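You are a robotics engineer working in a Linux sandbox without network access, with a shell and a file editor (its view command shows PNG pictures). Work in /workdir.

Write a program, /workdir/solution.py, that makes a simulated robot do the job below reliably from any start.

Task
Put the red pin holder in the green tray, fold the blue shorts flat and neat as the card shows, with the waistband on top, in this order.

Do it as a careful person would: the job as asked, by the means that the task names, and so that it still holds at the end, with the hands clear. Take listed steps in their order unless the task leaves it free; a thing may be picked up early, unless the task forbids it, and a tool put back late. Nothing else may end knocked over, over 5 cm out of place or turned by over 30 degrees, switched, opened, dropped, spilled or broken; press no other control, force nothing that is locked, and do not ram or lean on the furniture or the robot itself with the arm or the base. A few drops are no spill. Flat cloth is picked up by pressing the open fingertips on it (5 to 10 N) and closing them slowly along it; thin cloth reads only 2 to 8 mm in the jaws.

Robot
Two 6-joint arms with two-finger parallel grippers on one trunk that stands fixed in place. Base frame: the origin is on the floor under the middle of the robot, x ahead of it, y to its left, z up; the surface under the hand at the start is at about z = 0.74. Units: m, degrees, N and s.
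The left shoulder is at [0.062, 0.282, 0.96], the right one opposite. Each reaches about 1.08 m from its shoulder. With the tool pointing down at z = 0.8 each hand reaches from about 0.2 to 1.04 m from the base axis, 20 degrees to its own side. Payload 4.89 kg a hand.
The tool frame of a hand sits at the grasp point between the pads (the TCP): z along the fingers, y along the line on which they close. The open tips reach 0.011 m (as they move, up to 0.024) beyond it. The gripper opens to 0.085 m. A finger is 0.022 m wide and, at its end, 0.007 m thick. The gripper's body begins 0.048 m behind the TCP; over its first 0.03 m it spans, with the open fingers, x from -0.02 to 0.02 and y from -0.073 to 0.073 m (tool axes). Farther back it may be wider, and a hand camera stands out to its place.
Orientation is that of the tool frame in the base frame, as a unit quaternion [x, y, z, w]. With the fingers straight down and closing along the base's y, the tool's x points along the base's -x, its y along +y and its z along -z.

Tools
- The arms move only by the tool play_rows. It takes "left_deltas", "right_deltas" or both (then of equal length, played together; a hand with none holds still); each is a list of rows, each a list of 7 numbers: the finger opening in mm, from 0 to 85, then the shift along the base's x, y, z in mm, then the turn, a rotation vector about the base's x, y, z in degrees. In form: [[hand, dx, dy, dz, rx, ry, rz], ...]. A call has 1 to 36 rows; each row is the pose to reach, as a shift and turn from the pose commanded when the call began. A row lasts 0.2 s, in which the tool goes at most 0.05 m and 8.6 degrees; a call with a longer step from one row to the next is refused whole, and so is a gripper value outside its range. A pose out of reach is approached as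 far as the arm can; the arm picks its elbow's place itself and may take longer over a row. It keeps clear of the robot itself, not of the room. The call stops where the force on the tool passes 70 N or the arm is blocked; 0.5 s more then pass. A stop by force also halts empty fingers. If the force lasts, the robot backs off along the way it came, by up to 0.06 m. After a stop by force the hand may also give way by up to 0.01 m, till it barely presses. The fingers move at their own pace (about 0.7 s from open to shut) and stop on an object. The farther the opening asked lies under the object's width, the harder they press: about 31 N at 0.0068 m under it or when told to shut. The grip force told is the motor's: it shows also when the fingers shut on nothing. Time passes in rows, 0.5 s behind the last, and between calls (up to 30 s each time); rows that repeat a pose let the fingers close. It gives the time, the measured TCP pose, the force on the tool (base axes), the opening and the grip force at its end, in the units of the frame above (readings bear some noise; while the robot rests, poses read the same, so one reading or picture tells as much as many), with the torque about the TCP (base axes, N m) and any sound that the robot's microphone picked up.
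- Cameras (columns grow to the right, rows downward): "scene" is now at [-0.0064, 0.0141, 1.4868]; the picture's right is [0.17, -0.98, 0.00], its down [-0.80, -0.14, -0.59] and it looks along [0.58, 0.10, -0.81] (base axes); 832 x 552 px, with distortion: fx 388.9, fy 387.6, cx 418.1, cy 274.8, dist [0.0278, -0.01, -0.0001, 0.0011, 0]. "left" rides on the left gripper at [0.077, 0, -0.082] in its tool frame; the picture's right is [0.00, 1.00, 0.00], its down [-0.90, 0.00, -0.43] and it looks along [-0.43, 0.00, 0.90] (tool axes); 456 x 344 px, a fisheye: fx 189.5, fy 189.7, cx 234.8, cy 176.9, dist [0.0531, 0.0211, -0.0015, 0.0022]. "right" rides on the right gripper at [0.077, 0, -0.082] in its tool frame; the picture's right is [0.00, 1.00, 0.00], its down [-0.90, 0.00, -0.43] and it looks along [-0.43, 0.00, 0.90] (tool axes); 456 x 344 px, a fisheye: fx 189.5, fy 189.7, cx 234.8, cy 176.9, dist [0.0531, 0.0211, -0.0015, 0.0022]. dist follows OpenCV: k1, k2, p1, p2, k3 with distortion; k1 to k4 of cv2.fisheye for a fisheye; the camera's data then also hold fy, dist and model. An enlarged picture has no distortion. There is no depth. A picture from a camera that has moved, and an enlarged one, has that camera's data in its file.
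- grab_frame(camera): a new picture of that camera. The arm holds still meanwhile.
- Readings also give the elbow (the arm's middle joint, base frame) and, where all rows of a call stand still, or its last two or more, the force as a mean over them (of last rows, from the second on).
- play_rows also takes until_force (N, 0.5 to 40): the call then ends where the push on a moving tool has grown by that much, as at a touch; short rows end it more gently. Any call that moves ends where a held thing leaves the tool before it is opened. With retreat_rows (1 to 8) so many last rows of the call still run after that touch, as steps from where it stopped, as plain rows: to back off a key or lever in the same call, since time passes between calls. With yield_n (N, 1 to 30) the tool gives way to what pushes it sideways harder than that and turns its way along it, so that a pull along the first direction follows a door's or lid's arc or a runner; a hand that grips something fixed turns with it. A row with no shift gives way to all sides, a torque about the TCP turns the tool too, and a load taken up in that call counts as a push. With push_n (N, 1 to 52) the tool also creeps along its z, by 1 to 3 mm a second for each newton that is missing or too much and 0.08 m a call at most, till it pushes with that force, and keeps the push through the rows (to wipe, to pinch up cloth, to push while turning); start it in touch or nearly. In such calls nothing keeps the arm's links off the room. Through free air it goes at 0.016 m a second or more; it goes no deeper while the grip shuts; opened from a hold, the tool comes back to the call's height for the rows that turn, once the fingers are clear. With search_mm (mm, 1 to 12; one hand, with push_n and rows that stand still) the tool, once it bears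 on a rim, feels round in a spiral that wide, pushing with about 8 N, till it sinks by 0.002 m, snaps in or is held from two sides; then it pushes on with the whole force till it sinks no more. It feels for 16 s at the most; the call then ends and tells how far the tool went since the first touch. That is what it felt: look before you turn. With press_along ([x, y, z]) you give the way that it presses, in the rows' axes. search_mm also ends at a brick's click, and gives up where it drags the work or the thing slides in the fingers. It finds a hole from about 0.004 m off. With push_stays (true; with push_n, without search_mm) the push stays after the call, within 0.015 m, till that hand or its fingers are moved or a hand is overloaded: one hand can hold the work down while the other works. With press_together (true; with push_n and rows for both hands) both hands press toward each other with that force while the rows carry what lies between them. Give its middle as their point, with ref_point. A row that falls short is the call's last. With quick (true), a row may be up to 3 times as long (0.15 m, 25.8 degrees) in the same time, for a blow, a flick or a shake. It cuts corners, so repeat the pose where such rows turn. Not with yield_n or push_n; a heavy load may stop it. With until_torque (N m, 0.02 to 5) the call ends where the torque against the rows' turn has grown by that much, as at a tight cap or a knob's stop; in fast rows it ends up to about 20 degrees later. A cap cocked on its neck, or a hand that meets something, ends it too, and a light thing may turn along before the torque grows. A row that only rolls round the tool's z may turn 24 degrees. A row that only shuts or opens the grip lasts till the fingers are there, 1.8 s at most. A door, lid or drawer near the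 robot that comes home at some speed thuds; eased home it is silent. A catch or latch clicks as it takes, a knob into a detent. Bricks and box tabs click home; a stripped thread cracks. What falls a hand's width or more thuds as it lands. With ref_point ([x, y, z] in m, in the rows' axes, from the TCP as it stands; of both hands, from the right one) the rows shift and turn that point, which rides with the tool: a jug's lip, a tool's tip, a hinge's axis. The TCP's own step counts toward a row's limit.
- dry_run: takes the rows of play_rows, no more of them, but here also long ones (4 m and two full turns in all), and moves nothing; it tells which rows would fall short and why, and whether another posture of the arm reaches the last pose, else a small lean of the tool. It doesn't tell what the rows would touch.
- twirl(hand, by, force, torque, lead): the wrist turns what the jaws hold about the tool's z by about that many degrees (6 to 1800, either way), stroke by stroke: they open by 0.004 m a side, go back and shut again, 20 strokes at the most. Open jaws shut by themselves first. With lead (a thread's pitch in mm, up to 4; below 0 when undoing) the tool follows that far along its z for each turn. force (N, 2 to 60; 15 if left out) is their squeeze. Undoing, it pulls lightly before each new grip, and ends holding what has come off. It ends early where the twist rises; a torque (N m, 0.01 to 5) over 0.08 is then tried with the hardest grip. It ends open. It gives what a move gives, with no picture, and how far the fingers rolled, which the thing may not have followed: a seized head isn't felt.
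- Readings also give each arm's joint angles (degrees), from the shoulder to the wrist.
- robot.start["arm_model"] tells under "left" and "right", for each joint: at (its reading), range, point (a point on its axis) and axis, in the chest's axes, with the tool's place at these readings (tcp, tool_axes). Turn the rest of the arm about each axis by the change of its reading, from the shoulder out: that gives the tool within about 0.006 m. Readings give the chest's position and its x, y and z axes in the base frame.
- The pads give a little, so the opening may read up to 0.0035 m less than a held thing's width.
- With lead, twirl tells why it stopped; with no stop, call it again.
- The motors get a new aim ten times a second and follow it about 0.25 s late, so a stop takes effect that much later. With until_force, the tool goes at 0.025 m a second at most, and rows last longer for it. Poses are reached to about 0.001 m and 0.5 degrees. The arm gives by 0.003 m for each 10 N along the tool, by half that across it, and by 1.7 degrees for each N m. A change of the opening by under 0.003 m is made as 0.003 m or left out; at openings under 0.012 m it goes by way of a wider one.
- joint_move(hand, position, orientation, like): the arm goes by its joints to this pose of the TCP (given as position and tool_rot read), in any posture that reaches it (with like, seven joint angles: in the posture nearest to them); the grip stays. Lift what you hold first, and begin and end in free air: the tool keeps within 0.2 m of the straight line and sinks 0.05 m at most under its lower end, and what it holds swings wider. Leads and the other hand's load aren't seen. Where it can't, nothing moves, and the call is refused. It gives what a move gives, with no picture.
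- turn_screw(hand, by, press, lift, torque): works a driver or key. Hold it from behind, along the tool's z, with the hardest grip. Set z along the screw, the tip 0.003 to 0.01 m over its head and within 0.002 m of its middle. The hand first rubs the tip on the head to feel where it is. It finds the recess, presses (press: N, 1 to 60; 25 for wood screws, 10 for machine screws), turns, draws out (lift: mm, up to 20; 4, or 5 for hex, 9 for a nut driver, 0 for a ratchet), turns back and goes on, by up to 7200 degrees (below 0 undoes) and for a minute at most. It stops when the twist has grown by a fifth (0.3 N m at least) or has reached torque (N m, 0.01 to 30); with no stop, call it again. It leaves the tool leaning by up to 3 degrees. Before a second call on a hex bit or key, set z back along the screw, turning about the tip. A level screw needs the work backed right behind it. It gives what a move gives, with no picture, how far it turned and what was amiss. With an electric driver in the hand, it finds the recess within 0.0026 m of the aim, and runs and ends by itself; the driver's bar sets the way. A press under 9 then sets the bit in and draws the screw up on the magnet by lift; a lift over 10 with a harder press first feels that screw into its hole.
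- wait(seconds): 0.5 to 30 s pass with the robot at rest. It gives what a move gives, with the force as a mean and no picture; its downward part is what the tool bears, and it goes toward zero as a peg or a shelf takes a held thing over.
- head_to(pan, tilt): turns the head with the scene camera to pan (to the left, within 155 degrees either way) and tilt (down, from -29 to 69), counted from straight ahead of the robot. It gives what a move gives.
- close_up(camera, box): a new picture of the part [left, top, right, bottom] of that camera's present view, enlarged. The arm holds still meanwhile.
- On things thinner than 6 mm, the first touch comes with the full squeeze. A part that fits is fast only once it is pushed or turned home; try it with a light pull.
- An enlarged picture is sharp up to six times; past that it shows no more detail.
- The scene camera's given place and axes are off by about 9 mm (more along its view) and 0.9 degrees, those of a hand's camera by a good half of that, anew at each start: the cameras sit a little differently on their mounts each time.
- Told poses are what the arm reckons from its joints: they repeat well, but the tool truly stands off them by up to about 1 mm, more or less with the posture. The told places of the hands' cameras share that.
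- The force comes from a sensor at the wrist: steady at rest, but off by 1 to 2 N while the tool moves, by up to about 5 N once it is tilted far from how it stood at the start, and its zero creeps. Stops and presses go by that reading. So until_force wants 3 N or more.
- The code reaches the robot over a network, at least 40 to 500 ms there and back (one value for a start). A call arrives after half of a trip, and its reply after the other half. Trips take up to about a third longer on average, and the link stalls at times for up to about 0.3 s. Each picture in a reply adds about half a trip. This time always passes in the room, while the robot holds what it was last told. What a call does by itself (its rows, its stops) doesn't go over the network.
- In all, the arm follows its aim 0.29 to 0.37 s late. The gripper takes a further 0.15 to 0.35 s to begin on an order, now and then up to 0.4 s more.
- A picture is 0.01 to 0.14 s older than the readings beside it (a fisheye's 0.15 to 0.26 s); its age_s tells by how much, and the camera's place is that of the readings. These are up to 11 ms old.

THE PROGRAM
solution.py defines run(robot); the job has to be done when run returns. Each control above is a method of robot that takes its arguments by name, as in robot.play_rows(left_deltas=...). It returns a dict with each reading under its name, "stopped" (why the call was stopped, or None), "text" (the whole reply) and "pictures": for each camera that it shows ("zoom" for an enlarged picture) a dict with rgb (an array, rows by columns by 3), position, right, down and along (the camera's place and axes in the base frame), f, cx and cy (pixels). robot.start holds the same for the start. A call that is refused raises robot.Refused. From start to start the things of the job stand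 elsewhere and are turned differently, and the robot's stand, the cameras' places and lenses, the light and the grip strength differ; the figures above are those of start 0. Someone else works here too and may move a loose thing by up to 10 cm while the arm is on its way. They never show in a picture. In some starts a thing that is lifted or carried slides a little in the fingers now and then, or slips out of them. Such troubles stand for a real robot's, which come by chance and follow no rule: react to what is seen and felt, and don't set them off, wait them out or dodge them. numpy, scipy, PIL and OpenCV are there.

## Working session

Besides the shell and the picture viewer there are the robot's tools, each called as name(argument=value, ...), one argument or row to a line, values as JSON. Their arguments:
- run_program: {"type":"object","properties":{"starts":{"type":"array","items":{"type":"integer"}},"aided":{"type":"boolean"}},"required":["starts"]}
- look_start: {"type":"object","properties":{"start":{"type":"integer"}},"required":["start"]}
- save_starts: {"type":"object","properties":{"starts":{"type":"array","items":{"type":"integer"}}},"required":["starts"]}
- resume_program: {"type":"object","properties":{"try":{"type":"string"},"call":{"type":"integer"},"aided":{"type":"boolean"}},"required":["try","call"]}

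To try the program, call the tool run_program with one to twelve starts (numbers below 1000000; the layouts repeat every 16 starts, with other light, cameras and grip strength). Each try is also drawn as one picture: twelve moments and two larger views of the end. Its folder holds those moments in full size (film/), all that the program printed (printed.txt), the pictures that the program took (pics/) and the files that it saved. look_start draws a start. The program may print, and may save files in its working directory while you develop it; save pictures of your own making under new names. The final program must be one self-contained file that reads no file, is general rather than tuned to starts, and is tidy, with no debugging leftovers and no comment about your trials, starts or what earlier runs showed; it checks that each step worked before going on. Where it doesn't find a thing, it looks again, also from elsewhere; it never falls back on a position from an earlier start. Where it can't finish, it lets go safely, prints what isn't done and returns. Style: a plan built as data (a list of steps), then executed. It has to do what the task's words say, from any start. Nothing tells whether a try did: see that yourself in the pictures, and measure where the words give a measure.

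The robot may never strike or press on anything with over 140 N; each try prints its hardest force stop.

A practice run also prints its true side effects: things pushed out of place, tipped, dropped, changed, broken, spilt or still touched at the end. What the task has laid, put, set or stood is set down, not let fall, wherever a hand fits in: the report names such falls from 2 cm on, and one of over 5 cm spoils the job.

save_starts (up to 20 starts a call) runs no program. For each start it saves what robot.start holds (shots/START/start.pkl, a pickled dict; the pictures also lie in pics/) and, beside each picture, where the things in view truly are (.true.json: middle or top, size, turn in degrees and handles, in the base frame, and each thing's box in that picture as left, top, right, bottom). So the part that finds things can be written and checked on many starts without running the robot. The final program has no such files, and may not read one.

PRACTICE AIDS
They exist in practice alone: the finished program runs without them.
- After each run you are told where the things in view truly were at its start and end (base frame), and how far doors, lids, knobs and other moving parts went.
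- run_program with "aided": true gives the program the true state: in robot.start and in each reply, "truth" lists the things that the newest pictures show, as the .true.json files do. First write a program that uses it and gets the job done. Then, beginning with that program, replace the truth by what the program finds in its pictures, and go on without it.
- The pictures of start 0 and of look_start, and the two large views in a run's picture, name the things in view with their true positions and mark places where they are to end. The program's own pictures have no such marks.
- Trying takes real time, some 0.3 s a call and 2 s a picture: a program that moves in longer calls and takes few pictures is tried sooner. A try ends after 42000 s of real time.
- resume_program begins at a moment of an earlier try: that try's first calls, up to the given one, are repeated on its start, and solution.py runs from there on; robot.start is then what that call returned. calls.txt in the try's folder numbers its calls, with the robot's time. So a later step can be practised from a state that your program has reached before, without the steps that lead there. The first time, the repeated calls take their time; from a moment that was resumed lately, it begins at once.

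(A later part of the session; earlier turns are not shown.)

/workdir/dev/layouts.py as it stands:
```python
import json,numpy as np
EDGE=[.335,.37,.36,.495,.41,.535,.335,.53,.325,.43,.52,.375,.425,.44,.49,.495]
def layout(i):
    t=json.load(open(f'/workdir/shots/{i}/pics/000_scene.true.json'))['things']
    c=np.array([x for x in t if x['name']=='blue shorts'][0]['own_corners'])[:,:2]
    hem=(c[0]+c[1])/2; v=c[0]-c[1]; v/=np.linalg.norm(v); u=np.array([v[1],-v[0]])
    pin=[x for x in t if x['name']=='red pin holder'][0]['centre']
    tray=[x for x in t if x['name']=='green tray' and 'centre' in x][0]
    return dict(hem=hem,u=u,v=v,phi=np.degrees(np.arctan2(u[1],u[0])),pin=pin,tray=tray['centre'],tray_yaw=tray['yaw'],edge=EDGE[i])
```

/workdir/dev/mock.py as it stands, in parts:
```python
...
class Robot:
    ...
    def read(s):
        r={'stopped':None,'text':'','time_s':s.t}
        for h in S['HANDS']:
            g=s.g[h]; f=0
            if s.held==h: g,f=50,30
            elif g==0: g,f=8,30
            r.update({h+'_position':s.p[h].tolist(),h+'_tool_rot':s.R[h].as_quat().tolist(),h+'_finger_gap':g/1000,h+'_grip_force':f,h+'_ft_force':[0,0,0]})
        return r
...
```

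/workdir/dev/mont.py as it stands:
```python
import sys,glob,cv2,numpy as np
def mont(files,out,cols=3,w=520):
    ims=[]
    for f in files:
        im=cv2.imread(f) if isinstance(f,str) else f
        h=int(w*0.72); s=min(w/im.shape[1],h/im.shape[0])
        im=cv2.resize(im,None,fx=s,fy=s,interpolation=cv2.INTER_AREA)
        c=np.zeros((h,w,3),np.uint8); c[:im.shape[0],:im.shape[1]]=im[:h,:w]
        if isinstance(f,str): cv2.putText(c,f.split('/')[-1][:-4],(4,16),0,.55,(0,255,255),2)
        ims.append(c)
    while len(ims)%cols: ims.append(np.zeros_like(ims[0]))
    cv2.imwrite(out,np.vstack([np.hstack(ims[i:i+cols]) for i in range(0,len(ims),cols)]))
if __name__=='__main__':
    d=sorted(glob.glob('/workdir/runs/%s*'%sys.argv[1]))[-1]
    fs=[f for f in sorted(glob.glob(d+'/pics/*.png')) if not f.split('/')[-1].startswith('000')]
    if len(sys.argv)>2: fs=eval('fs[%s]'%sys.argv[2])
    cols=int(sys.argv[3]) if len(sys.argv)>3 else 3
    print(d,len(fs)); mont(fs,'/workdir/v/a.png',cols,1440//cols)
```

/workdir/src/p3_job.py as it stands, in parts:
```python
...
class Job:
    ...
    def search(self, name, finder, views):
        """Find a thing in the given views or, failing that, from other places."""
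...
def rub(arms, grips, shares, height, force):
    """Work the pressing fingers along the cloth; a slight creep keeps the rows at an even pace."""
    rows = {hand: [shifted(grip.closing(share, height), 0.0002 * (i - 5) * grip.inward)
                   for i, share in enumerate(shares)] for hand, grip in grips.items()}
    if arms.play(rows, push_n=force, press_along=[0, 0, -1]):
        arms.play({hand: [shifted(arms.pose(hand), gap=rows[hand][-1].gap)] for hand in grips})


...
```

View /workdir/v/a.png

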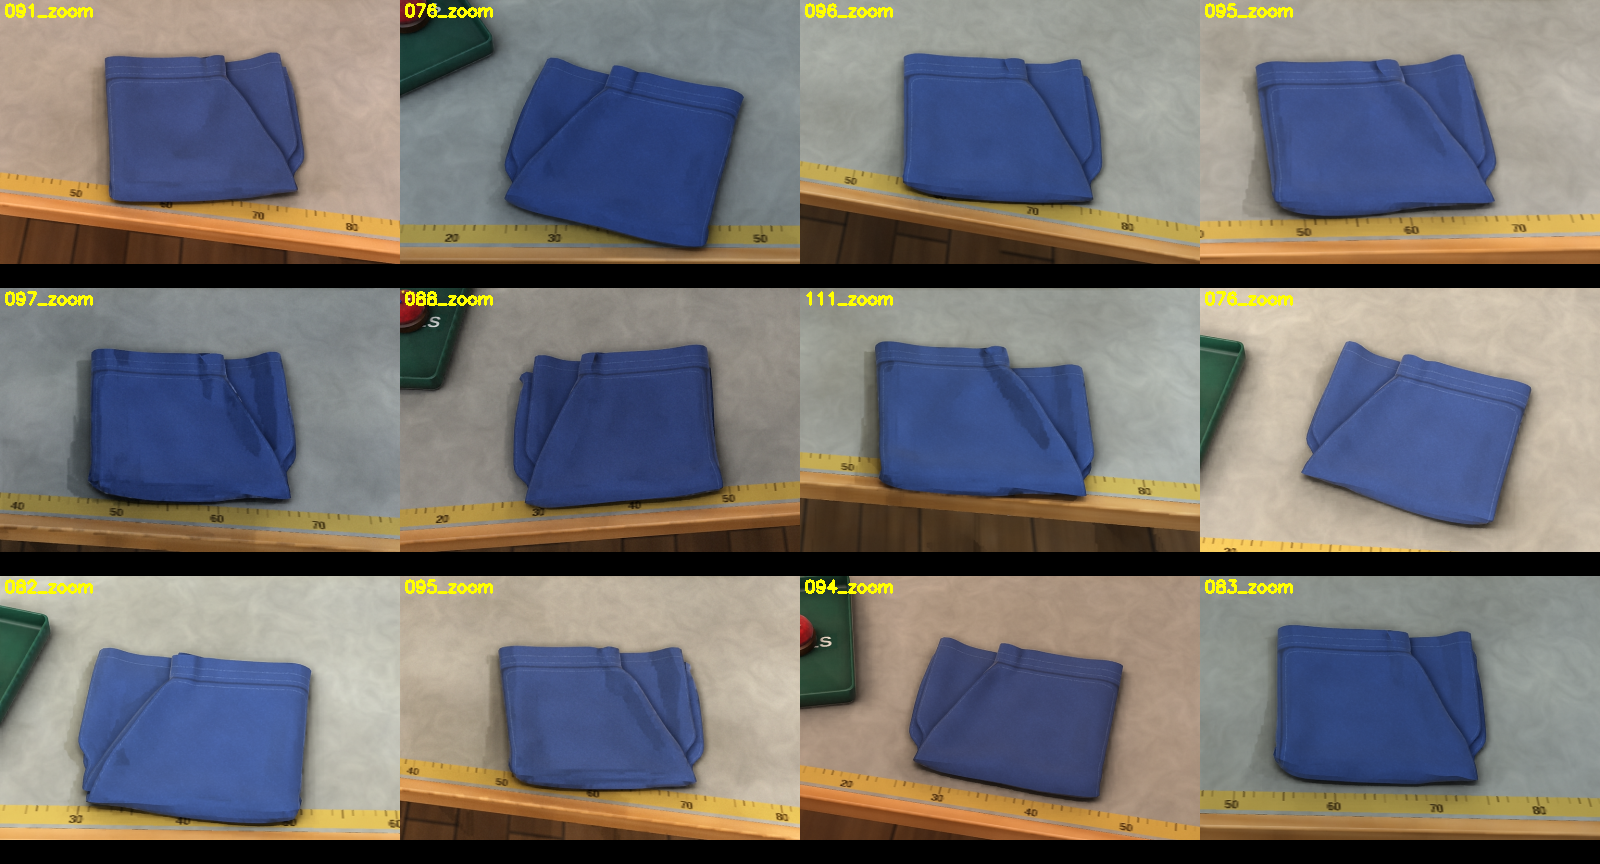

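View /workdir/runs/018_start407/film.png

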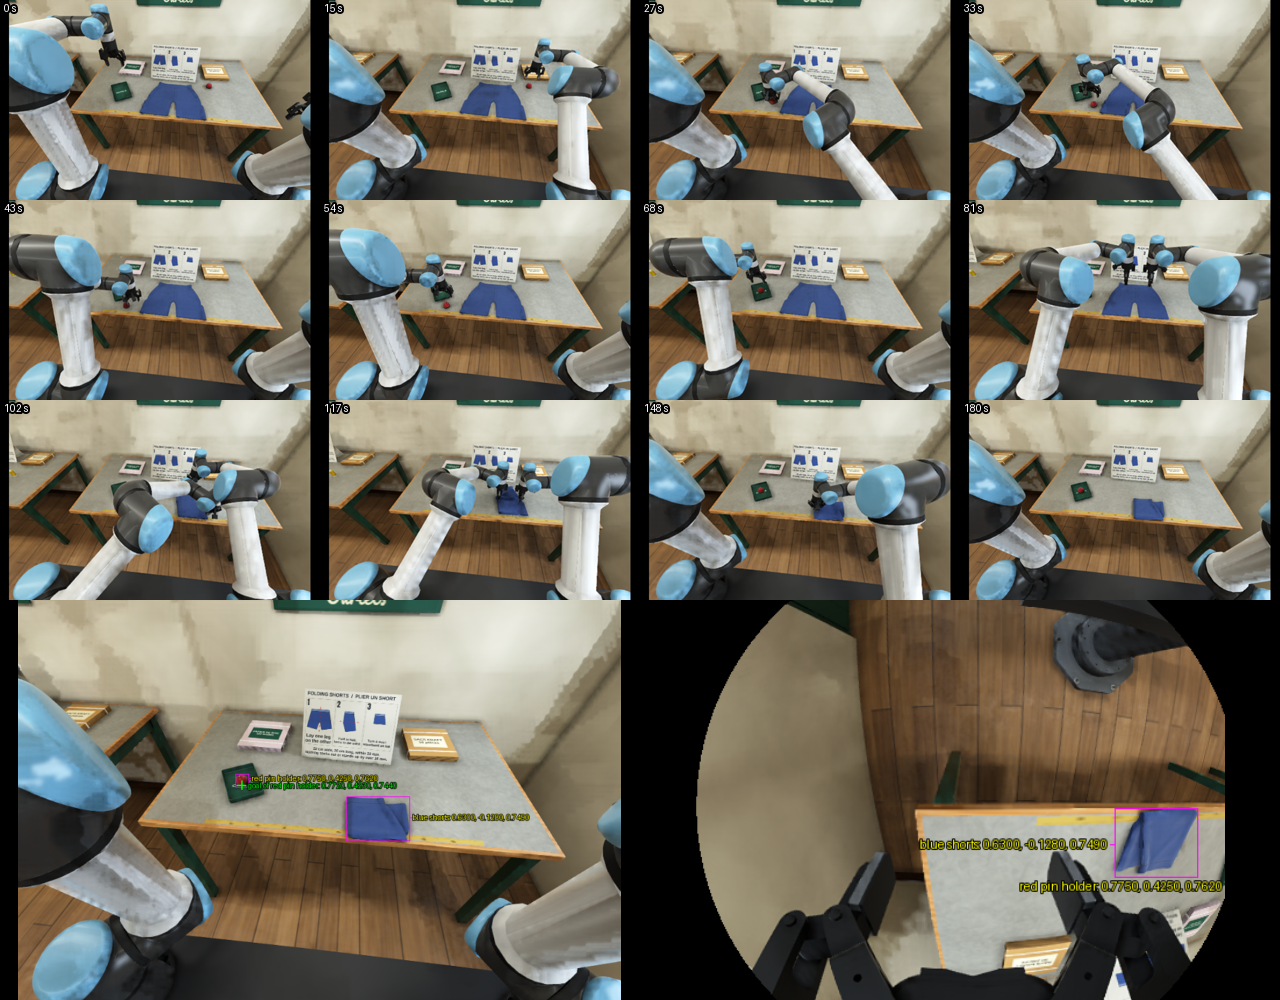

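```bash
cd /workdir && cut -c1-250 runs/018_start407/log.txt | grep -v '^    T' | sed -n 1,100p
```

```text
== look over the table
survey>look_wide>move t=1.2 real 4 | l [0.6729, 0.3564, 1.0603] F[0.4, -0.8, 0.3] g85.1/0 | r [0.4215, -0.6023, 1.06] F[-0.1, 0.6, -1.0] g85.1/0 
survey>look_wide>travel>move t=5.1 real 13 | l [0.759, 0.2158, 1.0605] F[0.2, 0.0, 0.2] g85.1/0 | r [0.7591, -0.2655, 1.0617] F[-0.4, 0.3, -1.3] g85.1/0 
survey>look_down_on>travel>move t=9.7 real 30 | l [0.7296, 0.0574, 0.9308] F[0.5, -0.3, 0.6] g85.1/0 | r [0.7295, -0.1021, 0.9302] F[-0.6, 0.7, 0.0] g85.1/0 
    state: hem [ 0.552 -0.019] -2.3 edge 0.5475 pin [ 0.90973221 -0.32911423] true [0.914, -0.33, 0.758] tray [0.7733199  0.42431799] true [0.772, 0.423, 0.752]
== put the pin holder in the tray
move_pin_holder>pick_pin_holder>travel>move t=15.2 real 50 | l [0.4195, 0.6401, 1.0513] F[0.1, -1.2, -0.2] g85.1/0 | r [0.91, -0.3283, 0.8541] F[-0.5, 0.5, -1.4] g85.1/0 
move_pin_holder>pick_pin_holder>move t=17.4 real 60 | r [0.9117, -0.3304, 0.8093] F[0.0, 0.3, -0.7] g74.4/0 
move_pin_holder>pick_pin_holder>feel_down t=20.2 real 66 | r [0.9108, -0.3305, 0.7642] F[0.1, 0.1, 0.1] g74.4/0 
move_pin_holder>pick_pin_holder>move t=21.7 real 71 | r [0.9108, -0.3305, 0.7644] F[-0.2, 0.1, 0.4] g49.6/38 
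move_pin_holder>move t=27.2 real 95 | r [0.63, 0.2799, 0.8036] F[-0.7, 0.1, -1.3] g49.6/38 
move_pin_holder>feel_down t=29.7 real 107 | r [0.6303, 0.2799, 0.7643] F[-1.8, -0.9, 4.4] g49.6/38 
move_pin_holder>move t=32.5 real 116 | r [0.6298, 0.2805, 0.8521] F[-0.5, 0.3, -1.1] g85.1/0 
move_pin_holder>pick_pin_holder>travel>move t=38.1 real 136 | l [0.6314, 0.2796, 0.8538] F[0.4, 0.1, 0.2] g85.1/0 | r [0.4195, -0.6403, 1.0508] F[-0.6, 0.7, -1.0] g85.1/0 
move_pin_holder>pick_pin_holder>move t=40.2 real 146 | l [0.6318, 0.2805, 0.8093] F[-0.2, -0.3, 1.1] g74.4/0 
move_pin_holder>pick_pin_holder>feel_down t=42.2 real 152 | l [0.6324, 0.2805, 0.7906] F[0.7, -1.3, 2.9] g74.4/0 ["stopped in row 7 (left hand): the force on the tool changed by as much as was asked; the commanded pose now lies on the row's line, as 
move_pin_holder>pick_pin_holder>feel_down t=43.4 real 157 | l [0.6324, 0.2804, 0.7905] F[0.7, -0.8, 1.5] g74.4/0 ["stopped in row 3 (left hand): the force on the tool changed by as much as was asked; the commanded pose now lies on the row's line, as 
let_go t=45.1 real 163 | l [0.6328, 0.2804, 0.8299] F[0.3, -0.4, -0.7] g85.1/0 | r [0.4199, -0.64, 1.0508] F[-0.6, 0.7, -0.5] g85.1/0 
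find_pin_holder_again>look_wide>move t=47.1 real 169 | l [0.6323, 0.2803, 1.0599] F[0.6, -0.1, -0.3] g85.1/0 | r [0.42, -0.6398, 1.0597] F[-1.0, -0.3, -0.9] g85.1/0 
find_pin_holder_again>look_wide>travel>move t=50.0 real 179 | l [0.7382, 0.2736, 1.061] F[0.0, 0.2, 0.5] g85.1/0 | r [0.7377, -0.3261, 1.0612] F[-0.5, 0.3, -0.7] g85.1/0 
move_pin_holder>pick_pin_holder>travel>move t=54.0 real 196 | l [0.6214, 0.3326, 0.8535] F[0.5, -0.3, 0.0] g85.1/0 | r [0.4195, -0.6401, 1.0504] F[-0.7, 0.5, -0.5] g85.1/0 
move_pin_holder>pick_pin_holder>move t=55.6 real 204 | l [0.6193, 0.3346, 0.8097] F[0.0, -0.3, 0.4] g74.4/0 
move_pin_holder>pick_pin_holder>feel_down t=58.3 real 212 | l [0.6187, 0.3349, 0.7638] F[0.0, -0.2, 0.1] g74.4/0 
move_pin_holder>pick_pin_holder>move t=59.8 real 218 | l [0.6187, 0.3349, 0.7639] F[0.2, -0.3, 1.0] g50.0/37 
move_pin_holder>move t=62.1 real 230 | l [0.7735, 0.4248, 0.8039] F[0.3, 0.0, 0.1] g50.0/38 
    drift [0.004 0.   ]
move_pin_holder>feel_down t=65.0 real 246 | l [0.7738, 0.4248, 0.7677] F[-0.1, 0.0, 1.4] g50.0/38 ["stopped in row 9 (left hand): the force on the tool changed by as much as was asked; the commanded pose now lies on the row's line, as far along as th
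move_pin_holder>move t=68.0 real 254 | l [0.773, 0.425, 0.8542] F[0.2, -0.2, -0.2] g85.1/0 
    state: hem [ 0.552 -0.019] -2.3 edge 0.5475 pin [0.77704669 0.426682  ] true [0.775, 0.425, 0.762] tray [0.77326131 0.42482269] true [0.772, 0.423, 0.752]
== bring the shorts within reach
slide_shorts>travel>move t=72.4 real 272 | l [0.5993, 0.1492, 0.8212] F[-0.1, -0.3, 0.0] g50.3/0 | r [0.5852, -0.1899, 0.821] F[-0.6, -0.2, -0.5] g50.3/0 
    drift [0.004 0.   ]
slide_shorts>move t=74.1 real 288 | l [0.5988, 0.1487, 0.7685] F[-0.2, 0.4, 0.0] g50.3/0 | r [0.5861, -0.1912, 0.7697] F[-0.9, -0.3, 0.1] g50.3/0 
slide_shorts t=76.2 real 358 | l [0.5913, 0.1314, 0.7633] F[0.0, 1.6, 4.8] g50.3/1 | r [0.5907, -0.2085, 0.7633] F[-0.2, 1.4, 4.6] g50.3/1 
slide_shorts>move t=77.3 real 390 | l [0.5907, 0.1316, 0.8114] F[0.5, -0.4, -0.2] g50.3/0 | r [0.5902, -0.209, 0.8108] F[-1.5, -0.4, -0.4] g50.3/0 
slide_shorts>measure_shorts>look_down_on>travel>move t=80.7 real 400 | l [0.7357, 0.0401, 0.9314] F[-0.4, 0.3, 0.0] g85.1/0 | r [0.7355, -0.1194, 0.9306] F[-0.5, -0.5, -0.1] g85.1/0 
    seen: middle [ 0.736 -0.037] angle 0.1 width 0.479 length 0.372 area 0.1416
    leg fold (1, r (30, 10)(0, 10))
    state: hem [ 0.55  -0.037] -0.2 edge 0.5475 pin [0.77704669 0.426682  ] true [0.775, 0.425, 0.762] tray [0.77326131 0.42482269] true [0.772, 0.423, 0.752]
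== lay one leg on the other
    leg fold (1, r (30, 10)(0, 10))
    leg fold (1, r (30, 10)(0, 10))
lay_leg_on_leg>pinch>travel>move t=84.8 real 415 | l [0.5683, 0.1873, 0.807] F[0.3, -0.3, 0.1] g44.0/0 | r [0.8918, 0.0949, 0.81] F[-0.1, 0.0, -1.3] g44.4/0 
    drift [-0.008  0.   ]
lay_leg_on_leg>pinch>move t=86.5 real 430 | r [0.8907, 0.0945, 0.7751] F[0.1, -0.2, -1.3] g44.4/0 | l [0.5693, 0.1865, 0.7721] F[0.3, -0.2, 0.6] g44.0/0 
lay_leg_on_leg>pinch>rub t=90.0 real 547 | r [0.89, 0.0752, 0.7689] F[-0.7, 2.5, 7.2] g4.1/38 | l [0.5694, 0.1651, 0.7673] F[1.6, 1.9, 7.3] g2.2/37 
lay_leg_on_leg>carry_cloth>move t=95.5 real 705 | r [0.9002, -0.1545, 0.7743] F[-1.7, 1.3, 3.6] g4.1/37 | l [0.5657, -0.2309, 0.7737] F[0.7, -0.1, 0.8] g2.2/38 
lay_leg_on_leg t=102.1 real 871 | r [0.9004, -0.1806, 0.8055] F[-0.7, -0.4, -0.9] g4.4/0 | l [0.5662, -0.2582, 0.8051] F[-0.3, -0.2, -0.5] g3.0/0 
lay_leg_on_leg>measure_shorts>look_down_on>travel>move t=108.0 real 896 | l [0.7348, -0.058, 0.9312] F[-0.6, -0.5, 0.7] g85.1/0 | r [0.7351, -0.2181, 0.9309] F[0.5, -0.3, 0.2] g85.1/0 
    seen: middle [ 0.739 -0.161] angle -4.3 width 0.249 length 0.370 area 0.0693
    state: hem [ 0.55  -0.037] -0.2 edge 0.5475 pin [0.77704669 0.426682  ] true [0.775, 0.425, 0.762] tray [0.77326131 0.42482269] true [0.772, 0.423, 0.752]
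== fold the hems to the waist and turn the waistband up
fold_in_half>pinch>travel>move t=109.8 real 904 | l [0.7382, -0.0635, 0.8035] F[0.2, 0.1, 0.5] g68.1/0 | r [0.7297, -0.229, 0.8035] F[-0.3, -0.3, -0.1] g68.4/0 
    drift [-0.004  0.   ]
fold_in_half>pinch>move t=111.4 real 935 | l [0.738, -0.0623, 0.7692] F[0.5, -0.1, 1.2] g68.4/1 | r [0.7296, -0.2304, 0.7694] F[-0.2, -0.3, -0.7] g68.4/0 
fold_in_half>pinch>rub t=116.8 real 1239 | l [0.7407, -0.0639, 0.7698] F[-0.6, -1.7, 7.0] g9.2/38 | r [0.7317, -0.2284, 0.7684] F[-2.9, 1.6, 6.5] g9.6/34 
fold_in_half>carry_cloth>move t=120.1 real 1389 | l [0.8567, -0.0691, 0.9461] F[-0.9, -3.6, -0.4] g8.1/38 | r [0.8505, -0.2351, 0.9462] F[-0.8, 2.8, -1.8] g8.5/29 
fold_in_half>carry_cloth>move t=123.8 real 1548 | l [0.6073, -0.0566, 0.7778] F[0.2, -4.3, 2.9] g8.1/38 | r [0.5982, -0.2229, 0.7769] F[0.8, 2.3, -2.0] g8.5/28 
fold_in_half>move t=126.5 real 1639 | l [0.5453, -0.053, 0.8282] F[-0.9, -0.6, -0.6] g20.0/0 | r [0.5377, -0.2206, 0.8292] F[-0.9, -1.0, -2.0] g20.4/0 
fold_in_half>measure_shorts>look_down_on>travel>move t=128.3 real 1648 | l [0.6907, -0.0768, 0.9306] F[-0.1, -0.9, 0.4] g85.1/0 | r [0.6789, -0.2368, 0.9315] F[-0.8, -0.2, -0.9] g84.7/0 
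fold_in_half>measure_shorts>look_down_on>travel>move t=129.8 real 1654 | l [0.6373, -0.0574, 0.9299] F[0.5, -0.5, -0.1] g85.1/0 | r [0.6254, -0.2174, 0.9306] F[-0.3, 0.6, -0.1] g84.7/0 
    seen: middle [ 0.635 -0.141] angle 1.9 width 0.227 length 0.201 area 0.0407
    state: hem [ 0.55  -0.037] -0.2 edge 0.5475 pin [0.77704669 0.426682  ] true [0.775, 0.425, 0.762] tray [0.77326131 0.42482269] true [0.772, 0.423, 0.752]
== press the shorts flat, to the card's size
press_flat>travel>move t=134.4 real 1669 | l [0.4202, 0.6401, 1.0512] F[0.2, -0.1, 0.6] g85.1/0 | r [0.5543, -0.221, 0.8227] F[0.1, -0.6, -1.0] g9.6/0 
press_flat>move t=168.0 real 2426 | r [0.7154, -0.158, 0.8017] F[-0.3, 0.4, -0.5] g9.6/0 
press_flat>measure_shorts>look_down_on>travel>move t=173.0 real 2437 | l [0.6328, -0.0605, 0.9313] F[0.1, -0.5, 0.1] g85.1/0 | r [0.638, -0.2211, 0.9319] F[-1.0, 0.3, -0.7] g85.1/0 
    seen: middle [ 0.635 -0.141] angle 2.4 width 0.230 length 0.202 area 0.0419
    state: hem [ 0.55  -0.037] -0.2 edge 0.5475 pin [0.77704669 0.426682  ] true [0.775, 0.425, 0.762] tray [0.77326131 0.42482269] true [0.772, 0.423, 0.752]
let_go t=175.4 real 2444 | l [0.6332, -0.0616, 0.9313] F[-0.1, -0.3, 0.1] g85.1/0 | r [0.638, -0.2212, 0.9319] F[-0.7, 0.3, -0.7] g85.1/0 
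 t=179.5 real 2453 | l [0.4185, 0.6398, 1.0509] F[0.4, -0.2, 0.1] g85.1/0 | r [0.4198, -0.6401, 1.0503] F[0.0, -0.2, -0.2] g85.1/0 
```

```bash
cd /workdir && cut -c1-250 runs/018_start404/log.txt | grep -v '^    T' | sed -n 5,28p; python3 dev/layouts.py 2>/dev/null | head -20
```

```text
    state: hem [0.523 0.044] -13.0 edge 0.44999999999999996 pin [ 0.73251373 -0.26065294] true [0.735, -0.261, 0.758] tray [0.76304638 0.37054211] true [0.76, 0.371, 0.752]
== put the pin holder in the tray
move_pin_holder>pick_pin_holder>travel>move t=15.1 real 48 | l [0.7294, -0.2587, 0.8564] F[-0.7, 0.9, 0.0] g85.2/0 | r [0.4202, -0.6398, 1.051] F[0.1, 0.2, -0.5] g85.2/0 
move_pin_holder>pick_pin_holder>move t=19.0 real 62 | l [0.7321, -0.2558, 0.8107] F[-0.9, 0.8, 0.6] g74.4/0 
move_pin_holder>pick_pin_holder>feel_down t=21.2 real 69 | l [0.7326, -0.2556, 0.7925] F[-0.6, 1.2, 1.7] g74.4/0 ["stopped in row 7 (left hand): the force on the tool changed by as much as was asked; the commanded pose now lies on the row's line, as 
move_pin_holder>pick_pin_holder>feel_down t=22.7 real 75 | l [0.7326, -0.2557, 0.7922] F[-0.8, 1.4, 2.8] g74.8/1 ["stopped in row 3 (left hand): the force on the tool changed by as much as was asked; the commanded pose now lies on the row's line, as 
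let_go t=24.7 real 80 | l [0.7322, -0.2559, 0.8297] F[-0.7, 0.0, -0.4] g85.2/0 | r [0.4198, -0.6397, 1.0511] F[0.2, 0.0, -0.2] g85.2/0 
find_pin_holder_again>look_wide>move t=26.4 real 85 | l [0.7309, -0.2546, 0.9437] F[-0.3, 0.1, -0.3] g85.2/0 | r [0.4198, -0.64, 1.0573] F[0.3, -0.5, -0.5] g85.2/0 ['left hand out of reach, approached as far as the arm can: row 4 (row 4: joint 3 at i
find_pin_holder_again>look_wide>travel>move t=30.4 real 97 | l [0.7049, 0.3019, 1.0617] F[-0.5, 0.0, 0.4] g85.2/0 | r [0.7044, -0.298, 1.0602] F[-0.1, -0.1, -0.1] g85.2/0 
move_pin_holder>pick_pin_holder>travel>move t=36.3 real 118 | l [0.6783, -0.2771, 0.8554] F[-0.4, 0.4, -0.5] g85.2/0 | r [0.42, -0.64, 1.0511] F[0.3, 0.0, 0.0] g85.2/0 
move_pin_holder>pick_pin_holder>move t=39.4 real 130 | l [0.6803, -0.2734, 0.8106] F[-0.2, -0.1, 0.0] g74.4/0 
move_pin_holder>pick_pin_holder>feel_down t=42.1 real 137 | l [0.6806, -0.273, 0.7656] F[-0.7, 0.1, 0.3] g74.4/0 
move_pin_holder>pick_pin_holder>move t=43.9 real 144 | l [0.6807, -0.273, 0.7661] F[-0.7, 0.3, 0.7] g49.9/29 
move_pin_holder>move t=49.5 real 167 | l [0.7592, 0.3721, 0.8057] F[-0.2, -0.5, -1.1] g49.9/30 
    drift [0. 0.]
move_pin_holder>feel_down t=53.2 real 185 | l [0.7602, 0.3727, 0.77] F[-0.6, 0.6, 1.0] g49.9/30 ["stopped in row 9 (left hand): the force on the tool changed by as much as was asked; the commanded pose now lies on the row's line, as far along as the 
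move_pin_holder>move t=55.8 real 195 | l [0.7603, 0.3724, 0.8558] F[-0.7, -0.2, -1.0] g85.2/0 
    state: hem [0.523 0.044] -13.0 edge 0.44999999999999996 pin [0.76748521 0.37193294] true [0.765, 0.371, 0.762] tray [0.7642917  0.37155497] true [0.76, 0.371, 0.752]
== bring the shorts within reach
slide_shorts>travel>move t=60.4 real 212 | l [0.5991, 0.2005, 0.8216] F[0.0, -0.1, -0.2] g50.4/0 | r [0.5227, -0.1303, 0.8209] F[0.4, 0.5, 0.2] g50.4/0 
    drift [0. 0.]
slide_shorts>move t=63.1 real 228 | l [0.6002, 0.2005, 0.7687] F[0.0, 0.1, 0.6] g50.4/0 | r [0.5239, -0.1317, 0.7691] F[0.6, -0.4, 0.0] g50.4/0 
slide_shorts t=66.9 real 371 | l [0.4937, 0.2131, 0.7632] F[2.6, -0.9, 5.0] g50.4/0 | r [0.4935, -0.1269, 0.7631] F[1.6, -0.3, 4.9] g50.4/1 
slide_shorts>move t=68.2 real 415 | l [0.4929, 0.2129, 0.8113] F[-0.1, -0.1, -0.5] g50.4/0 | r [0.4929, -0.1266, 0.8107] F[0.2, 0.2, 0.0] g50.4/0 
```

```bash
cd /workdir && cat > dev/drag.py <<'E'
import sys,glob,json,re,numpy as np
for d in sorted(sum([glob.glob('/workdir/runs/%s*'%p) for p in sys.argv[1:]],[])):
    try: S=[json.loads(l) for l in open(d+'/steps.jsonl')]
    except: continue
    g={s['step'][:4]:s for s in S}
    if 'pres' not in g: continue
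    log=open(d+'/log.txt').read(); edge=float(re.search(r'edge ([\d.]+)',log).group(1))
    h=np.array(g['lay ']['outline']); f=np.array(g['pres']['outline']); a=np.radians(g['lay ']['angle']); u=np.array([np.cos(a),np.sin(a)])
    mid=((h@u).min()+(h@u).max())/2
    gaps=re.findall(r'fold_in_half>pinch>rub.*?g([\d.]+/\d+).*?g([\d.]+/\d+)',log)[-1]
    c=np.array(g['pres']['truth']['own_corners']); 
    print(d[-12:],'edge %.3f hem %.3f fold minx %.3f margin %+.0f  fold moved %+.0f  ang %+.1f -> %+.1f'%(edge,h[:,0].min(),f[:,0].min(),1000*(f[:,0].min()-edge),1000*(np.percentile(f@u,12)-mid),g['lay ']['angle'],g['pres']['angle']),gaps, 'hem-waist %s'%np.round(1000*(c[:2,:2]@u-(c[2:,:2]@u).mean())))
E
python3 dev/drag.py 016 018; ls dev; sed -n 1,30p dev/layouts.py
```

```text
016_start163 edge 0.495 hem 0.500 fold minx 0.491 margin -4  fold moved -187  ang -1.0 -> -9.6 ('9.6/22', '10.2/21') hem-waist [ 15. -12.]
016_start167 edge 0.545 hem 0.554 fold minx 0.541 margin -4  fold moved -194  ang -0.3 -> +6.4 ('9.2/36', '9.9/36') hem-waist [-16.  10.]
016_start174 edge 0.498 hem 0.501 fold minx 0.494 margin -4  fold moved -195  ang +2.0 -> -5.2 ('8.8/23', '9.2/23') hem-waist [ 10. -15.]
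016_start183 edge 0.547 hem 0.556 fold minx 0.578 margin +31  fold moved -162  ang -0.2 -> +1.0 ('9.9/22', '9.7/23') hem-waist [-11.   7.]
016_start190 edge 0.498 hem 0.507 fold minx 0.498 margin +0  fold moved -199  ang +3.2 -> -0.1 ('6.5/29', '9.5/32') hem-waist [ -8. -36.]
016_start199 edge 0.547 hem 0.559 fold minx 0.549 margin +1  fold moved -193  ang -1.2 -> +1.0 ('10.8/22', '7.9/24') hem-waist [-12.   6.]
016_start202 edge 0.550 hem 0.557 fold minx 0.578 margin +28  fold moved -167  ang -0.3 -> +2.9 ('8.5/36', '7.6/34') hem-waist [-7.  5.]
016_start218 edge 0.550 hem 0.558 fold minx 0.544 margin -6  fold moved -201  ang -0.8 -> -0.1 ('9.0/35', '7.7/35') hem-waist [-10.   2.]
016_start223 edge 0.498 hem 0.505 fold minx 0.521 margin +23  fold moved -166  ang +0.9 -> +4.5 ('9.7/20', '9.4/19') hem-waist [-20.   7.]
016_start229 edge 0.547 hem 0.556 fold minx 0.577 margin +30  fold moved -165  ang -0.4 -> -0.1 ('9.5/30', '8.0/26') hem-waist [-21.   4.]
016_start245 edge 0.550 hem 0.555 fold minx 0.589 margin +39  fold moved -154  ang -2.3 -> +0.1 ('7.5/34', '8.1/33') hem-waist [-20.   1.]
016_start261 edge 0.547 hem 0.550 fold minx 0.551 margin +3  fold moved -188  ang -2.4 -> +4.6 ('10.0/24', '8.8/28') hem-waist [-12.  13.]
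018_start400 edge 0.348 hem 0.366 fold minx 0.352 margin +4  fold moved -190  ang -0.1 -> +9.6 ('9.9/25', '8.7/30') hem-waist [-2. 13.]
018_start401 edge 0.397 hem 0.405 fold minx 0.394 margin -4  fold moved -185  ang -3.2 -> -15.5 ('9.6/20', '10.4/19') hem-waist [15. -9.]
018_start402 edge 0.397 hem 0.407 fold minx 0.404 margin +6  fold moved -184  ang -2.4 -> +7.0 ('8.8/36', '8.8/34') hem-waist [-4. 20.]
018_start403 edge 0.498 hem 0.504 fold minx 0.523 margin +25  fold moved -168  ang -2.1 -> +0.5 ('8.4/37', '8.8/11') hem-waist [-4.  7.]
018_start404 edge 0.450 hem 0.455 fold minx 0.469 margin +19  fold moved -169  ang +0.1 -> +2.4 ('9.6/30', '10.0/30') hem-waist [-12.   9.]
018_start406 edge 0.348 hem 0.341 fold minx 0.357 margin +9  fold moved -186  ang +8.8 -> +0.0 ('8.8/37', '8.8/34') hem-waist [ 13. -11.]
018_start407 edge 0.547 hem 0.547 fold minx 0.531 margin -16  fold moved -207  ang -4.3 -> +2.4 ('9.2/38', '9.6/34') hem-waist [-27. -13.]
018_start408 edge 0.345 hem 0.413 fold minx 0.397 margin +52  fold moved -187  ang -5.4 -> -14.4 ('7.7/40', '8.3/40') hem-waist [12.  1.]
018_start409 edge 0.445 hem 0.449 fold minx 0.453 margin +8  fold moved -178  ang +0.6 -> -5.0 ('8.8/44', '9.7/42') hem-waist [ 15. -16.]
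018_start411 edge 0.395 hem 0.402 fold minx 0.403 margin +8  fold moved -178  ang -2.4 -> +7.3 ('11.5/20', '9.7/21') hem-waist [-5. 16.]
018_start412 edge 0.448 hem 0.454 fold minx 0.480 margin +33  fold moved -159  ang -0.4 -> -2.8 ('9.5/25', '8.2/29') hem-waist [  2. -21.]
018_start413 edge 0.448 hem 0.455 fold minx 0.480 margin +32  fold moved -160  ang -2.1 -> -1.7 ('10.3/34', '8.4/37') hem-waist [-13.   3.]
bite.py
build.sh
cam.py
corner.py
drag.py
e1.py
e2.py
e3.py
e4.py
e5.py
kin.py
layouts.py
lib.py
log.py
mk.sh
mock.py
mont.py
p3_literal_backup.py
pick.py
reach1.py
reach2.py
res.py
show.py
size.py
t_map.py
t_map2.py
t_route.py
t_see.py
t_see2.py
v1.py
v2.py
v3.py
v4.py
v5.py
v6.py
v7.py
x1.py
zooms.py
import json,numpy as np
EDGE=[.335,.37,.36,.495,.41,.535,.335,.53,.325,.43,.52,.375,.425,.44,.49,.495]
def layout(i):
    t=json.load(open(f'/workdir/shots/{i}/pics/000_scene.true.json'))['things']
    c=np.array([x for x in t if x['name']=='blue shorts'][0]['own_corners'])[:,:2]
    hem=(c[0]+c[1])/2; v=c[0]-c[1]; v/=np.linalg.norm(v); u=np.array([v[1],-v[0]])
    pin=[x for x in t if x['name']=='red pin holder'][0]['centre']
    tray=[x for x in t if x['name']=='green tray' and 'centre' in x][0]
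    return dict(hem=hem,u=u,v=v,phi=np.degrees(np.arctan2(u[1],u[0])),pin=pin,tray=tray['centre'],tray_yaw=tray['yaw'],edge=EDGE[i])
```

```bash
cd /workdir && cat dev/bite.py; for p in 014 015 016; do python3 dev/bite.py $p | cut -c1-200; python3 dev/res.py $p lay | cut -c1-120; done
```

```text
import sys,glob,re,json,numpy as np
for d in sorted(glob.glob('/workdir/runs/%s*'%sys.argv[1]),key=lambda s:int(s.split('start')[-1])):
    L=open(d+'/log.txt').read().split('\n'); st={}; T=None; choice=None
    for i,l in enumerate(L):
        if l.startswith('    T'): T=json.loads(l[6:l.index(' neck')])
        if 'leg fold' in l and 'lay' not in st: choice=l.split('fold')[1]
        for key,pat in (('down','lay_leg_on_leg>pinch>move'),('pinch','lay_leg_on_leg>pinch>rub'),('carry','lay_leg_on_leg>carry_cloth'),('lay','lay_leg_on_leg t=')):
            if l.startswith(pat):
                T2=T
                for m in L[i+1:i+2]:
                    if m.startswith('    T'): T2=json.loads(m[6:m.index(' neck')])
                hands=[(json.loads(a),float(g),float(f)) for a,g,f in re.findall(r'\| \w (\[[^]]*\]) F\[[^]]*\] g([\d.]+)/(\d+)',l)]
                if len(hands)==2: st[key]=(np.array(T2),sorted(hands,key=lambda h:h[0][0]))
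    if 'lay' not in st or 'pinch' not in st: continue
    side=int(choice.strip(' ()').split(',')[0]); ht,wt,hb,wb=(0,3,1,2) if side>0 else (1,2,0,3)
    out=d[-3:]+choice.replace(' ','').ljust(22)
    for name,k,c,b in (('hem',0,ht,hb),('waist',1,wt,wb)):
        f=lambda key:'%+3.0f,%+3.0f,%2.0f'%(1000*(st[key][0][c][0]-st[key][1][k][0][0]),1000*side*(st[key][0][c][1]-st[key][1][k][0][1]),1000*(st[key][0][c][2]-.74))
        out+='| %s down %s pinch %s g%.1f/%2.0f carry %s end %+3.0f z%2.0f '%(name,f('down'),f('pinch'),*st['pinch'][1][k][1:],f('carry'),-1000*side*(st['lay'][0][c][1]-st['lay'][0][b][1]),1000*(st['lay'][0][c][2]-.74))
    print(out)
146(1,0,0,0)             | hem down -17,+18, 6 pinch -13, +1, 9 g3.6/29 carry -13, +1,15 end  +3 z15 | waist down +18,+16,11 pinch +13, +1,10 g4.8/29 carry +12, +2,17 end  -8 z21 
147(-1,0,20,0)           | hem down -17,+18, 6 pinch -12, +0,16 g3.2/24 carry -12, +0,22 end  -7 z14 | waist down +22,+18, 8 pinch +17, +0,10 g7.3/22 carry +22, +1,25 end -17 z26 
148(1,0,0,0)             | hem down -15,+19, 6 pinch -12, +1,14 g3.5/27 carry -13, +1,19 end  +4 z12 | waist down +18,+14,10 pinch +12, +2, 9 g5.1/17 carry +12, +2,17 end -15 z21 
149(-1,20,20,20)         | hem down  -7,+18, 5 pinch  -2, +1, 4 g2.8/15 carry -10, +0,10 end -34 z11 | waist down +29,+16, 7 pinch +26, +3, 9 g5.6/ 5 carry +26, +3,17 end -13 z27 
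151(-1,0,30,0)           | hem down -16,+15, 8 pinch -13, +0,13 g3.2/38 carry -13, -0,20 end  -4 z15 | waist down +18,+17, 8 pinch +17, +2, 9 g8.4/ 8 carry +22, +3,29 end -12 z27 
153(-1,0,0,0)            | hem down -19,+17, 6 pinch -15, +1,15 g3.6/20 carry -15, +1,21 end  -2 z16 | waist down +19,+17, 7 pinch +17, +2, 9 g7.9/17 carry +17, +2,16 end -12 z22 
154(-1,10,30,10)         | hem down -12,+19, 6 pinch -14, +1, 9 g3.6/31 carry -16, +1,18 end  +4 z15 | waist down +25,+17, 6 pinch +23, +1, 4 g5.5/13 carry +29, +1,21 end -12 z28 
155(1,0,0,0)             | hem down -18,+19, 5 pinch -20, +2, 9 g3.6/24 carry -20, +1,15 end  -1 z15 | waist down +16,+17,10 pinch +11, +2, 9 g4.4/30 carry +11, +1,15 end  -8 z21 
156(-1,0,0,0)            | hem down -16,+16, 6 pinch -11, +2,13 g6.4/ 3 carry -11, +1,20 end  -2 z17 | waist down +24,+16, 7 pinch +19, +3,10 g8.8/ 8 carry +19, +2,16 end -14 z22 
157(1,0,10,0)            | hem down -17,+18, 6 pinch -14, +1,14 g3.6/20 carry -14, +1,20 end  +2 z13 | waist down +18,+16,11 pinch +13, +2,10 g4.8/21 carry +15, +1,21 end -13 z21 
158(1,0,20,0)            | hem down -16,+17, 6 pinch -12, +1,16 g4.3/ 2 carry -12, +1,21 end -11 z18 | waist down +16,+15,10 pinch +12, +3,10 g7.0/12 carry +18, +2,22 end -19 z22 
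159(1,10,20,20)          | hem down  -9,+18, 6 pinch -10, +1, 9 g3.4/21 carry -16, +2,20 end  +8 z13 | waist down +22,+14,11 pinch +18, +2,11 g4.6/20 carry +21, +1,24 end -11 z24 
146    lay   side-1 ang -1.2 hem(+10, +3) waist( -7, -8) z h 2,15 w 4,21 top 24 seen 231x375 true None t108
147    lay   side+1 ang -2.5 hem( +3, -7) waist( -5,-17) z h 2,14 w 8,26 top 26 seen 227x376 true None t87
148    lay   side-1 ang -2.2 hem(+13, +4) waist( -4,-15) z h 2,12 w 4,21 top 25 seen 234x375 true None t81
149    lay   side+1 ang -0.3 hem( +7,-34) waist( -4,-13) z h 4,11 w 8,27 top 31 seen 234x373 true None t92
151    lay   side+1 ang -3.9 hem( +3, -4) waist( -4,-12) z h 2,15 w 7,27 top 27 seen 227x377 true None t92
153    lay   side+1 ang -2.1 hem( +5, -2) waist( -6,-12) z h 2,16 w 6,22 top 25 seen 228x374 true None t74
154    lay   side+1 ang +2.1 hem( +9, +4) waist( -1,-12) z h 2,15 w 8,28 top 28 seen 234x370 true None t128
155    lay   side-1 ang -0.4 hem( +5, -1) waist( -9, -8) z h 2,15 w 4,21 top 24 seen 226x373 true None t109
156    lay   side+1 ang -1.7 hem( +8, -2) waist( -5,-14) z h 2,17 w 7,22 top 25 seen 227x376 true None t98
157    lay   side-1 ang -2.1 hem( +6, +2) waist( -5,-13) z h 2,13 w 4,21 top 24 seen 235x374 true None t74
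158    lay   side-1 ang -0.8 hem( +2,-11) waist( -5,-19) z h 2,18 w 4,22 top 25 seen 236x375 true None t89
159    lay   side-1 ang -2.2 hem( +7, +8) waist( -6,-11) z h 2,13 w 4,24 top 26 seen 229x374 true None t98
160(1,0,0,0)             | hem down -18,+19, 7 pinch -17, +1,10 g3.6/28 carry -18, +1,17 end  +1 z14 | waist down +21,+15,11 pinch +17, +3,10 g6.5/20 carry +16, +2,18 end  -8 z21 
161(-1,0,0,0)            | hem down -17,+17, 7 pinch -13, +0,14 g3.2/32 carry -14, -1,21 end  +2 z16 | waist down +19,+18, 7 pinch +18, +3, 9 g8.0/13 carry +17, +3,16 end  -7 z22 
165(-1,10,20,20)         | hem down -18,+18, 6 pinch  -2, +1,14 g6.4/ 3 carry  -7, +1,22 end -63 z20 | waist down +21,+15, 7 pinch +20, +3, 8 g7.7/ 6 carry +22, +2,20 end  -4 z27 
166(-1,0,0,0)            | hem down -13,+21, 7 pinch -14, +2,10 g3.1/40 carry -14, +3,16 end  -2 z15 | waist down +23,+15, 7 pinch +17, -0, 9 g6.8/34 carry +17, -1,16 end -12 z23 
170(-1,10,20,20)         | hem down -19,+18, 6 pinch -13, +6, 6 g5.2/ 5 carry -20, +3,17 end -10 z14 | waist down +21,+16, 6 pinch +21, +2, 9 g8.0/ 7 carry +22, +3,20 end -13 z26 
175(1,0,10,10)           | hem down -25,+18, 5 pinch -17, +7,18 g2.8/43 carry -18, +8,27 end  +4 z13 | waist down +17,+16,11 pinch +12, +3,11 g6.4/24 carry +14, +2,21 end  -2 z20 
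181(-1,10,20,20)         | hem down -17,+20, 6 pinch  -6, +3, 1 g3.2/27 carry -15, +3,11 end  +9 z12 | waist down +22,+16, 7 pinch +22, +5, 6 g9.3/28 carry +26, +6,17 end  -2 z28 
186(-1,20,30,20)         | hem down -16,+17, 6 pinch -15, +2,12 g3.2/32 carry -20, +2,25 end  +5 z13 | waist down +26,+15, 6 pinch +22, +2, 8 g7.6/13 carry +24, +4,19 end -13 z28 
191(1,0,10,10)           | hem down -26,+21, 6 pinch -25, +8,11 g4.4/ 4 carry -25,+10,21 end  -2 z17 | waist down +23,+16,11 pinch +18, +4,10 g5.6/11 carry +21, +3,21 end -10 z23 
207(1,0,10,10)           | hem down -22,+15, 6 pinch -16, +5, 7 g8.4/ 4 carry -19, +2,11 end -17 z19 | waist down +17,+13,11 pinch +15, +4,11 g8.4/ 5 carry +16, +3,20 end -22 z20 
213(-1,10,20,20)         | hem down -19,+19, 6 pinch -13, +2, 8 g3.5/14 carry -18, +3,19 end  -9 z15 | waist down +21,+16, 7 pinch +20, +1, 9 g6.6/20 carry +22, +2,21 end  -9 z26 
160    lay   side-1 ang -1.5 hem( +8, +1) waist( -4, -8) z h 2,14 w 4,21 top 25 seen 226x370 true None t61
161    lay   side+1 ang -4.3 hem(+10, +3) waist( -2, -7) z h 2,16 w 6,22 top 24 seen 227x374 true None t60
165    lay   side+1 ang -4.9 hem( +1,-63) waist( -6, -4) z h 4,20 w 6,27 top 34 seen 235x374 true None t88
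166    lay   side+1 ang +6.1 hem(+11, -3) waist( -1,-12) z h 2,15 w 6,23 top 25 seen 229x372 true None t76
170    lay   side+1 ang +1.7 hem( +7,-10) waist( -8,-13) z h 2,14 w 8,26 top 26 seen 235x377 true None t102
175    lay   side-1 ang -0.4 hem(+10, +4) waist(-11, -2) z h 2,13 w 4,20 top 23 seen 227x375 true None t94
181    lay   side+1 ang +0.0 hem(+12, +9) waist( -6, -2) z h 2,12 w 7,28 top 28 seen 236x373 true None t100
186    lay   side+1 ang +2.0 hem(+11, +5) waist( -5,-13) z h 2,13 w 7,28 top 28 seen 232x375 true None t89
191    lay   side-1 ang -0.1 hem( +6, -2) waist( -6,-10) z h 2,17 w 4,23 top 25 seen 225x375 true None t101
207    lay   side-1 ang -0.0 hem( +8,-17) waist( -5,-22) z h 3,19 w 5,20 top 24 seen 239x376 true None t91
213    lay   side+1 ang -0.3 hem( +6, -9) waist( -7, -9) z h 2,15 w 7,26 top 26 seen 230x375 true None t90
163(-1,r(0,10)(0,0))     | hem down -16,+19, 6 pinch -13, +1, 8 g3.5/24 carry -13, +0,14 end  -5 z17 | waist down +20,+18, 8 pinch +15, +1, 7 g8.0/14 carry +18, +0,18 end -12 z25 
167(1,r(20,10)(0,10))    | hem down -16,+19, 4 pinch -12, +4, 6 g8.4/ 5 carry -13, +0,19 end  -1 z15 | waist down +22,+16,11 pinch +17, +2,12 g4.3/27 carry +15, +1,15 end -14 z21 
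174(-1,l(10,0)(0,0))     | hem down -15,+17, 5 pinch -10, +0,14 g3.6/ 5 carry -10, +1,20 end  -7 z16 | waist down +20,+16, 7 pinch +20, +3, 8 g8.4/ 4 carry +14, +2,14 end -15 z23 
183(1,r(20,20)(0,20))    | hem down -18,+19, 5 pinch -13, +1, 1 g3.9/ 8 carry  -4, +1, 8 end  -2 z18 | waist down +22,+16,11 pinch +19, +2,11 g4.8/22 carry +19, +2,18 end  -5 z23 
190(-1,l(10,10)(0,10))   | hem down -14,+17, 6 pinch -12, +2,14 g6.5/27 carry -10, +0,21 end  +0 z15 | waist down +21,+15, 7 pinch +17, +1, 8 g5.9/29 carry +17, +2,16 end -20 z25 
199(1,r(20,10)(0,10))    | hem down -18,+17, 4 pinch  -9, +2, 7 g6.1/16 carry  -5, +1,13 end  -8 z16 | waist down +23,+14,11 pinch +19, +0,11 g4.3/24 carry +16, +1,14 end  -9 z20 
202(1,r(30,10)(0,10))    | hem down -14,+18, 6 pinch -13, +1,13 g3.7/15 carry -10, +1,19 end  -0 z14 | waist down +26,+15,11 pinch +24, +4,10 g4.4/38 carry +16, +4,12 end  -0 z20 
218(1,r(20,20)(0,20))    | hem down -17,+17, 6 pinch -13, +0,14 g3.2/39 carry  -9, +0,18 end  +1 z13 | waist down +20,+15,11 pinch +17, +1,11 g3.8/40 carry +17, +1,18 end  -6 z23 
223(1,l(0,20)(0,0))      | hem down -18,+17, 5 pinch -13, +3,13 g8.3/15 carry -13, +1,15 end -12 z17 | waist down +17,+15,11 pinch +13, +1, 9 g5.0/14 carry +18, +0,24 end -14 z22 
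229(1,r(20,20)(0,20))    | hem down -17,+17, 6 pinch -13, +1,16 g3.2/30 carry  -9, +1,21 end  -5 z14 | waist down +23,+16,11 pinch +20, +1,11 g5.5/ 5 carry +19, +2,18 end  -5 z22 
245(1,r(20,20)(0,20))    | hem down -16,+18, 6 pinch -12, +1, 0 g3.6/11 carry  -2, +1, 7 end  -5 z18 | waist down +21,+14,11 pinch +16, +1,11 g3.9/38 carry +16, +1,18 end  -1 z21 
261(1,r(20,10)(0,10))    | hem down -17,+18, 5 pinch -12, +3,15 g6.4/ 5 carry -10, +2,23 end -12 z18 | waist down +20,+15,11 pinch +15, +1,11 g4.4/28 carry +12, +1,14 end -20 z21 
163    lay   side+1 ang -1.0 hem( +5, -5) waist( -4,-12) z h 2,17 w 7,25 top 25 seen 230x375 true None t109
167    lay   side-1 ang -0.3 hem(+10, -1) waist( -5,-14) z h 2,15 w 4,21 top 27 seen 226x374 true None t88
174    lay   side+1 ang +2.0 hem( +2, -7) waist( -5,-15) z h 2,16 w 6,23 top 25 seen 239x373 true None t98
183    lay   side-1 ang -0.2 hem( +6, -2) waist( -7, -5) z h 2,18 w 4,23 top 25 seen 227x374 true None t90
190    lay   side+1 ang +3.2 hem(+10, -1) waist( -2,-20) z h 2,15 w 8,25 top 26 seen 234x374 true None t91
199    lay   side-1 ang -1.2 hem( +9, -8) waist( -6, -9) z h 2,16 w 4,20 top 26 seen 232x372 true None t91
202    lay   side-1 ang -0.3 hem( +1, -0) waist( -7, +0) z h 2,14 w 4,20 top 25 seen 227x373 true None t98
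218    lay   side-1 ang -0.8 hem( +2, +1) waist( -7, -6) z h 2,13 w 4,23 top 25 seen 226x375 true None t97
223    lay   side-1 ang +0.9 hem( +7,-12) waist(-10,-14) z h 2,17 w 5,22 top 29 seen 234x373 true None t87
229    lay   side-1 ang -0.4 hem( +2, -5) waist( -6, -5) z h 2,14 w 4,22 top 25 seen 228x370 true None t93
245    lay   side-1 ang -2.3 hem( +2, -5) waist( -6, -1) z h 2,18 w 4,21 top 24 seen 234x374 true None t99
261    lay   side-1 ang -2.4 hem( +5,-12) waist( -6,-20) z h 2,18 w 4,21 top 29 seen 227x374 true None t95
```

```bash
cd /workdir && cat runs/018_start407/calls.txt | sed -n 55,85p | cut -c1-100; ls runs/018_start407/pics | grep png | tail -22 | tr '\n' ' '; python3 - <<'E'
import sys,glob; sys.path.insert(0,'dev')
from mont import mont
fs=sorted(glob.glob('runs/018_start407/pics/*.png'))[-13:-1]
mont(fs,'v/a.png',4,400)
E
```

```text
55 84.9 s grab_frame
56 85.1 s grab_frame
57 86.5 s play_rows
58 90.0 s play_rows
59 95.5 s play_rows
60 102.1 s play_rows
61 108.0 s play_rows
62 108.1 s grab_frame
63 108.3 s grab_frame
64 109.8 s play_rows
65 109.9 s grab_frame
66 110.0 s grab_frame
67 111.4 s play_rows
68 116.8 s play_rows
69 120.1 s play_rows
70 123.8 s play_rows
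71 126.5 s play_rows
72 128.3 s play_rows
73 128.4 s grab_frame
74 128.6 s grab_frame
75 129.8 s play_rows
76 129.9 s grab_frame
77 130.1 s grab_frame
78 134.4 s play_rows
79 141.1 s play_rows
80 147.8 s play_rows
81 154.6 s play_rows
82 161.3 s play_rows
83 168.0 s play_rows
84 173.0 s play_rows
85 173.1 s grab_frame
042_scene.png 048_left.png 049_scene.png 053_left.png 054_scene.png 056_left.png 057_right.png 064_left.png 065_right.png 067_left.png 068_right.png 078_left.png 079_right.png 081_left.png 082_right.png 091_left.png 092_right.png 094_left.png 095_right.png 107_left.png 108_right.png 111_zoom.png 
```

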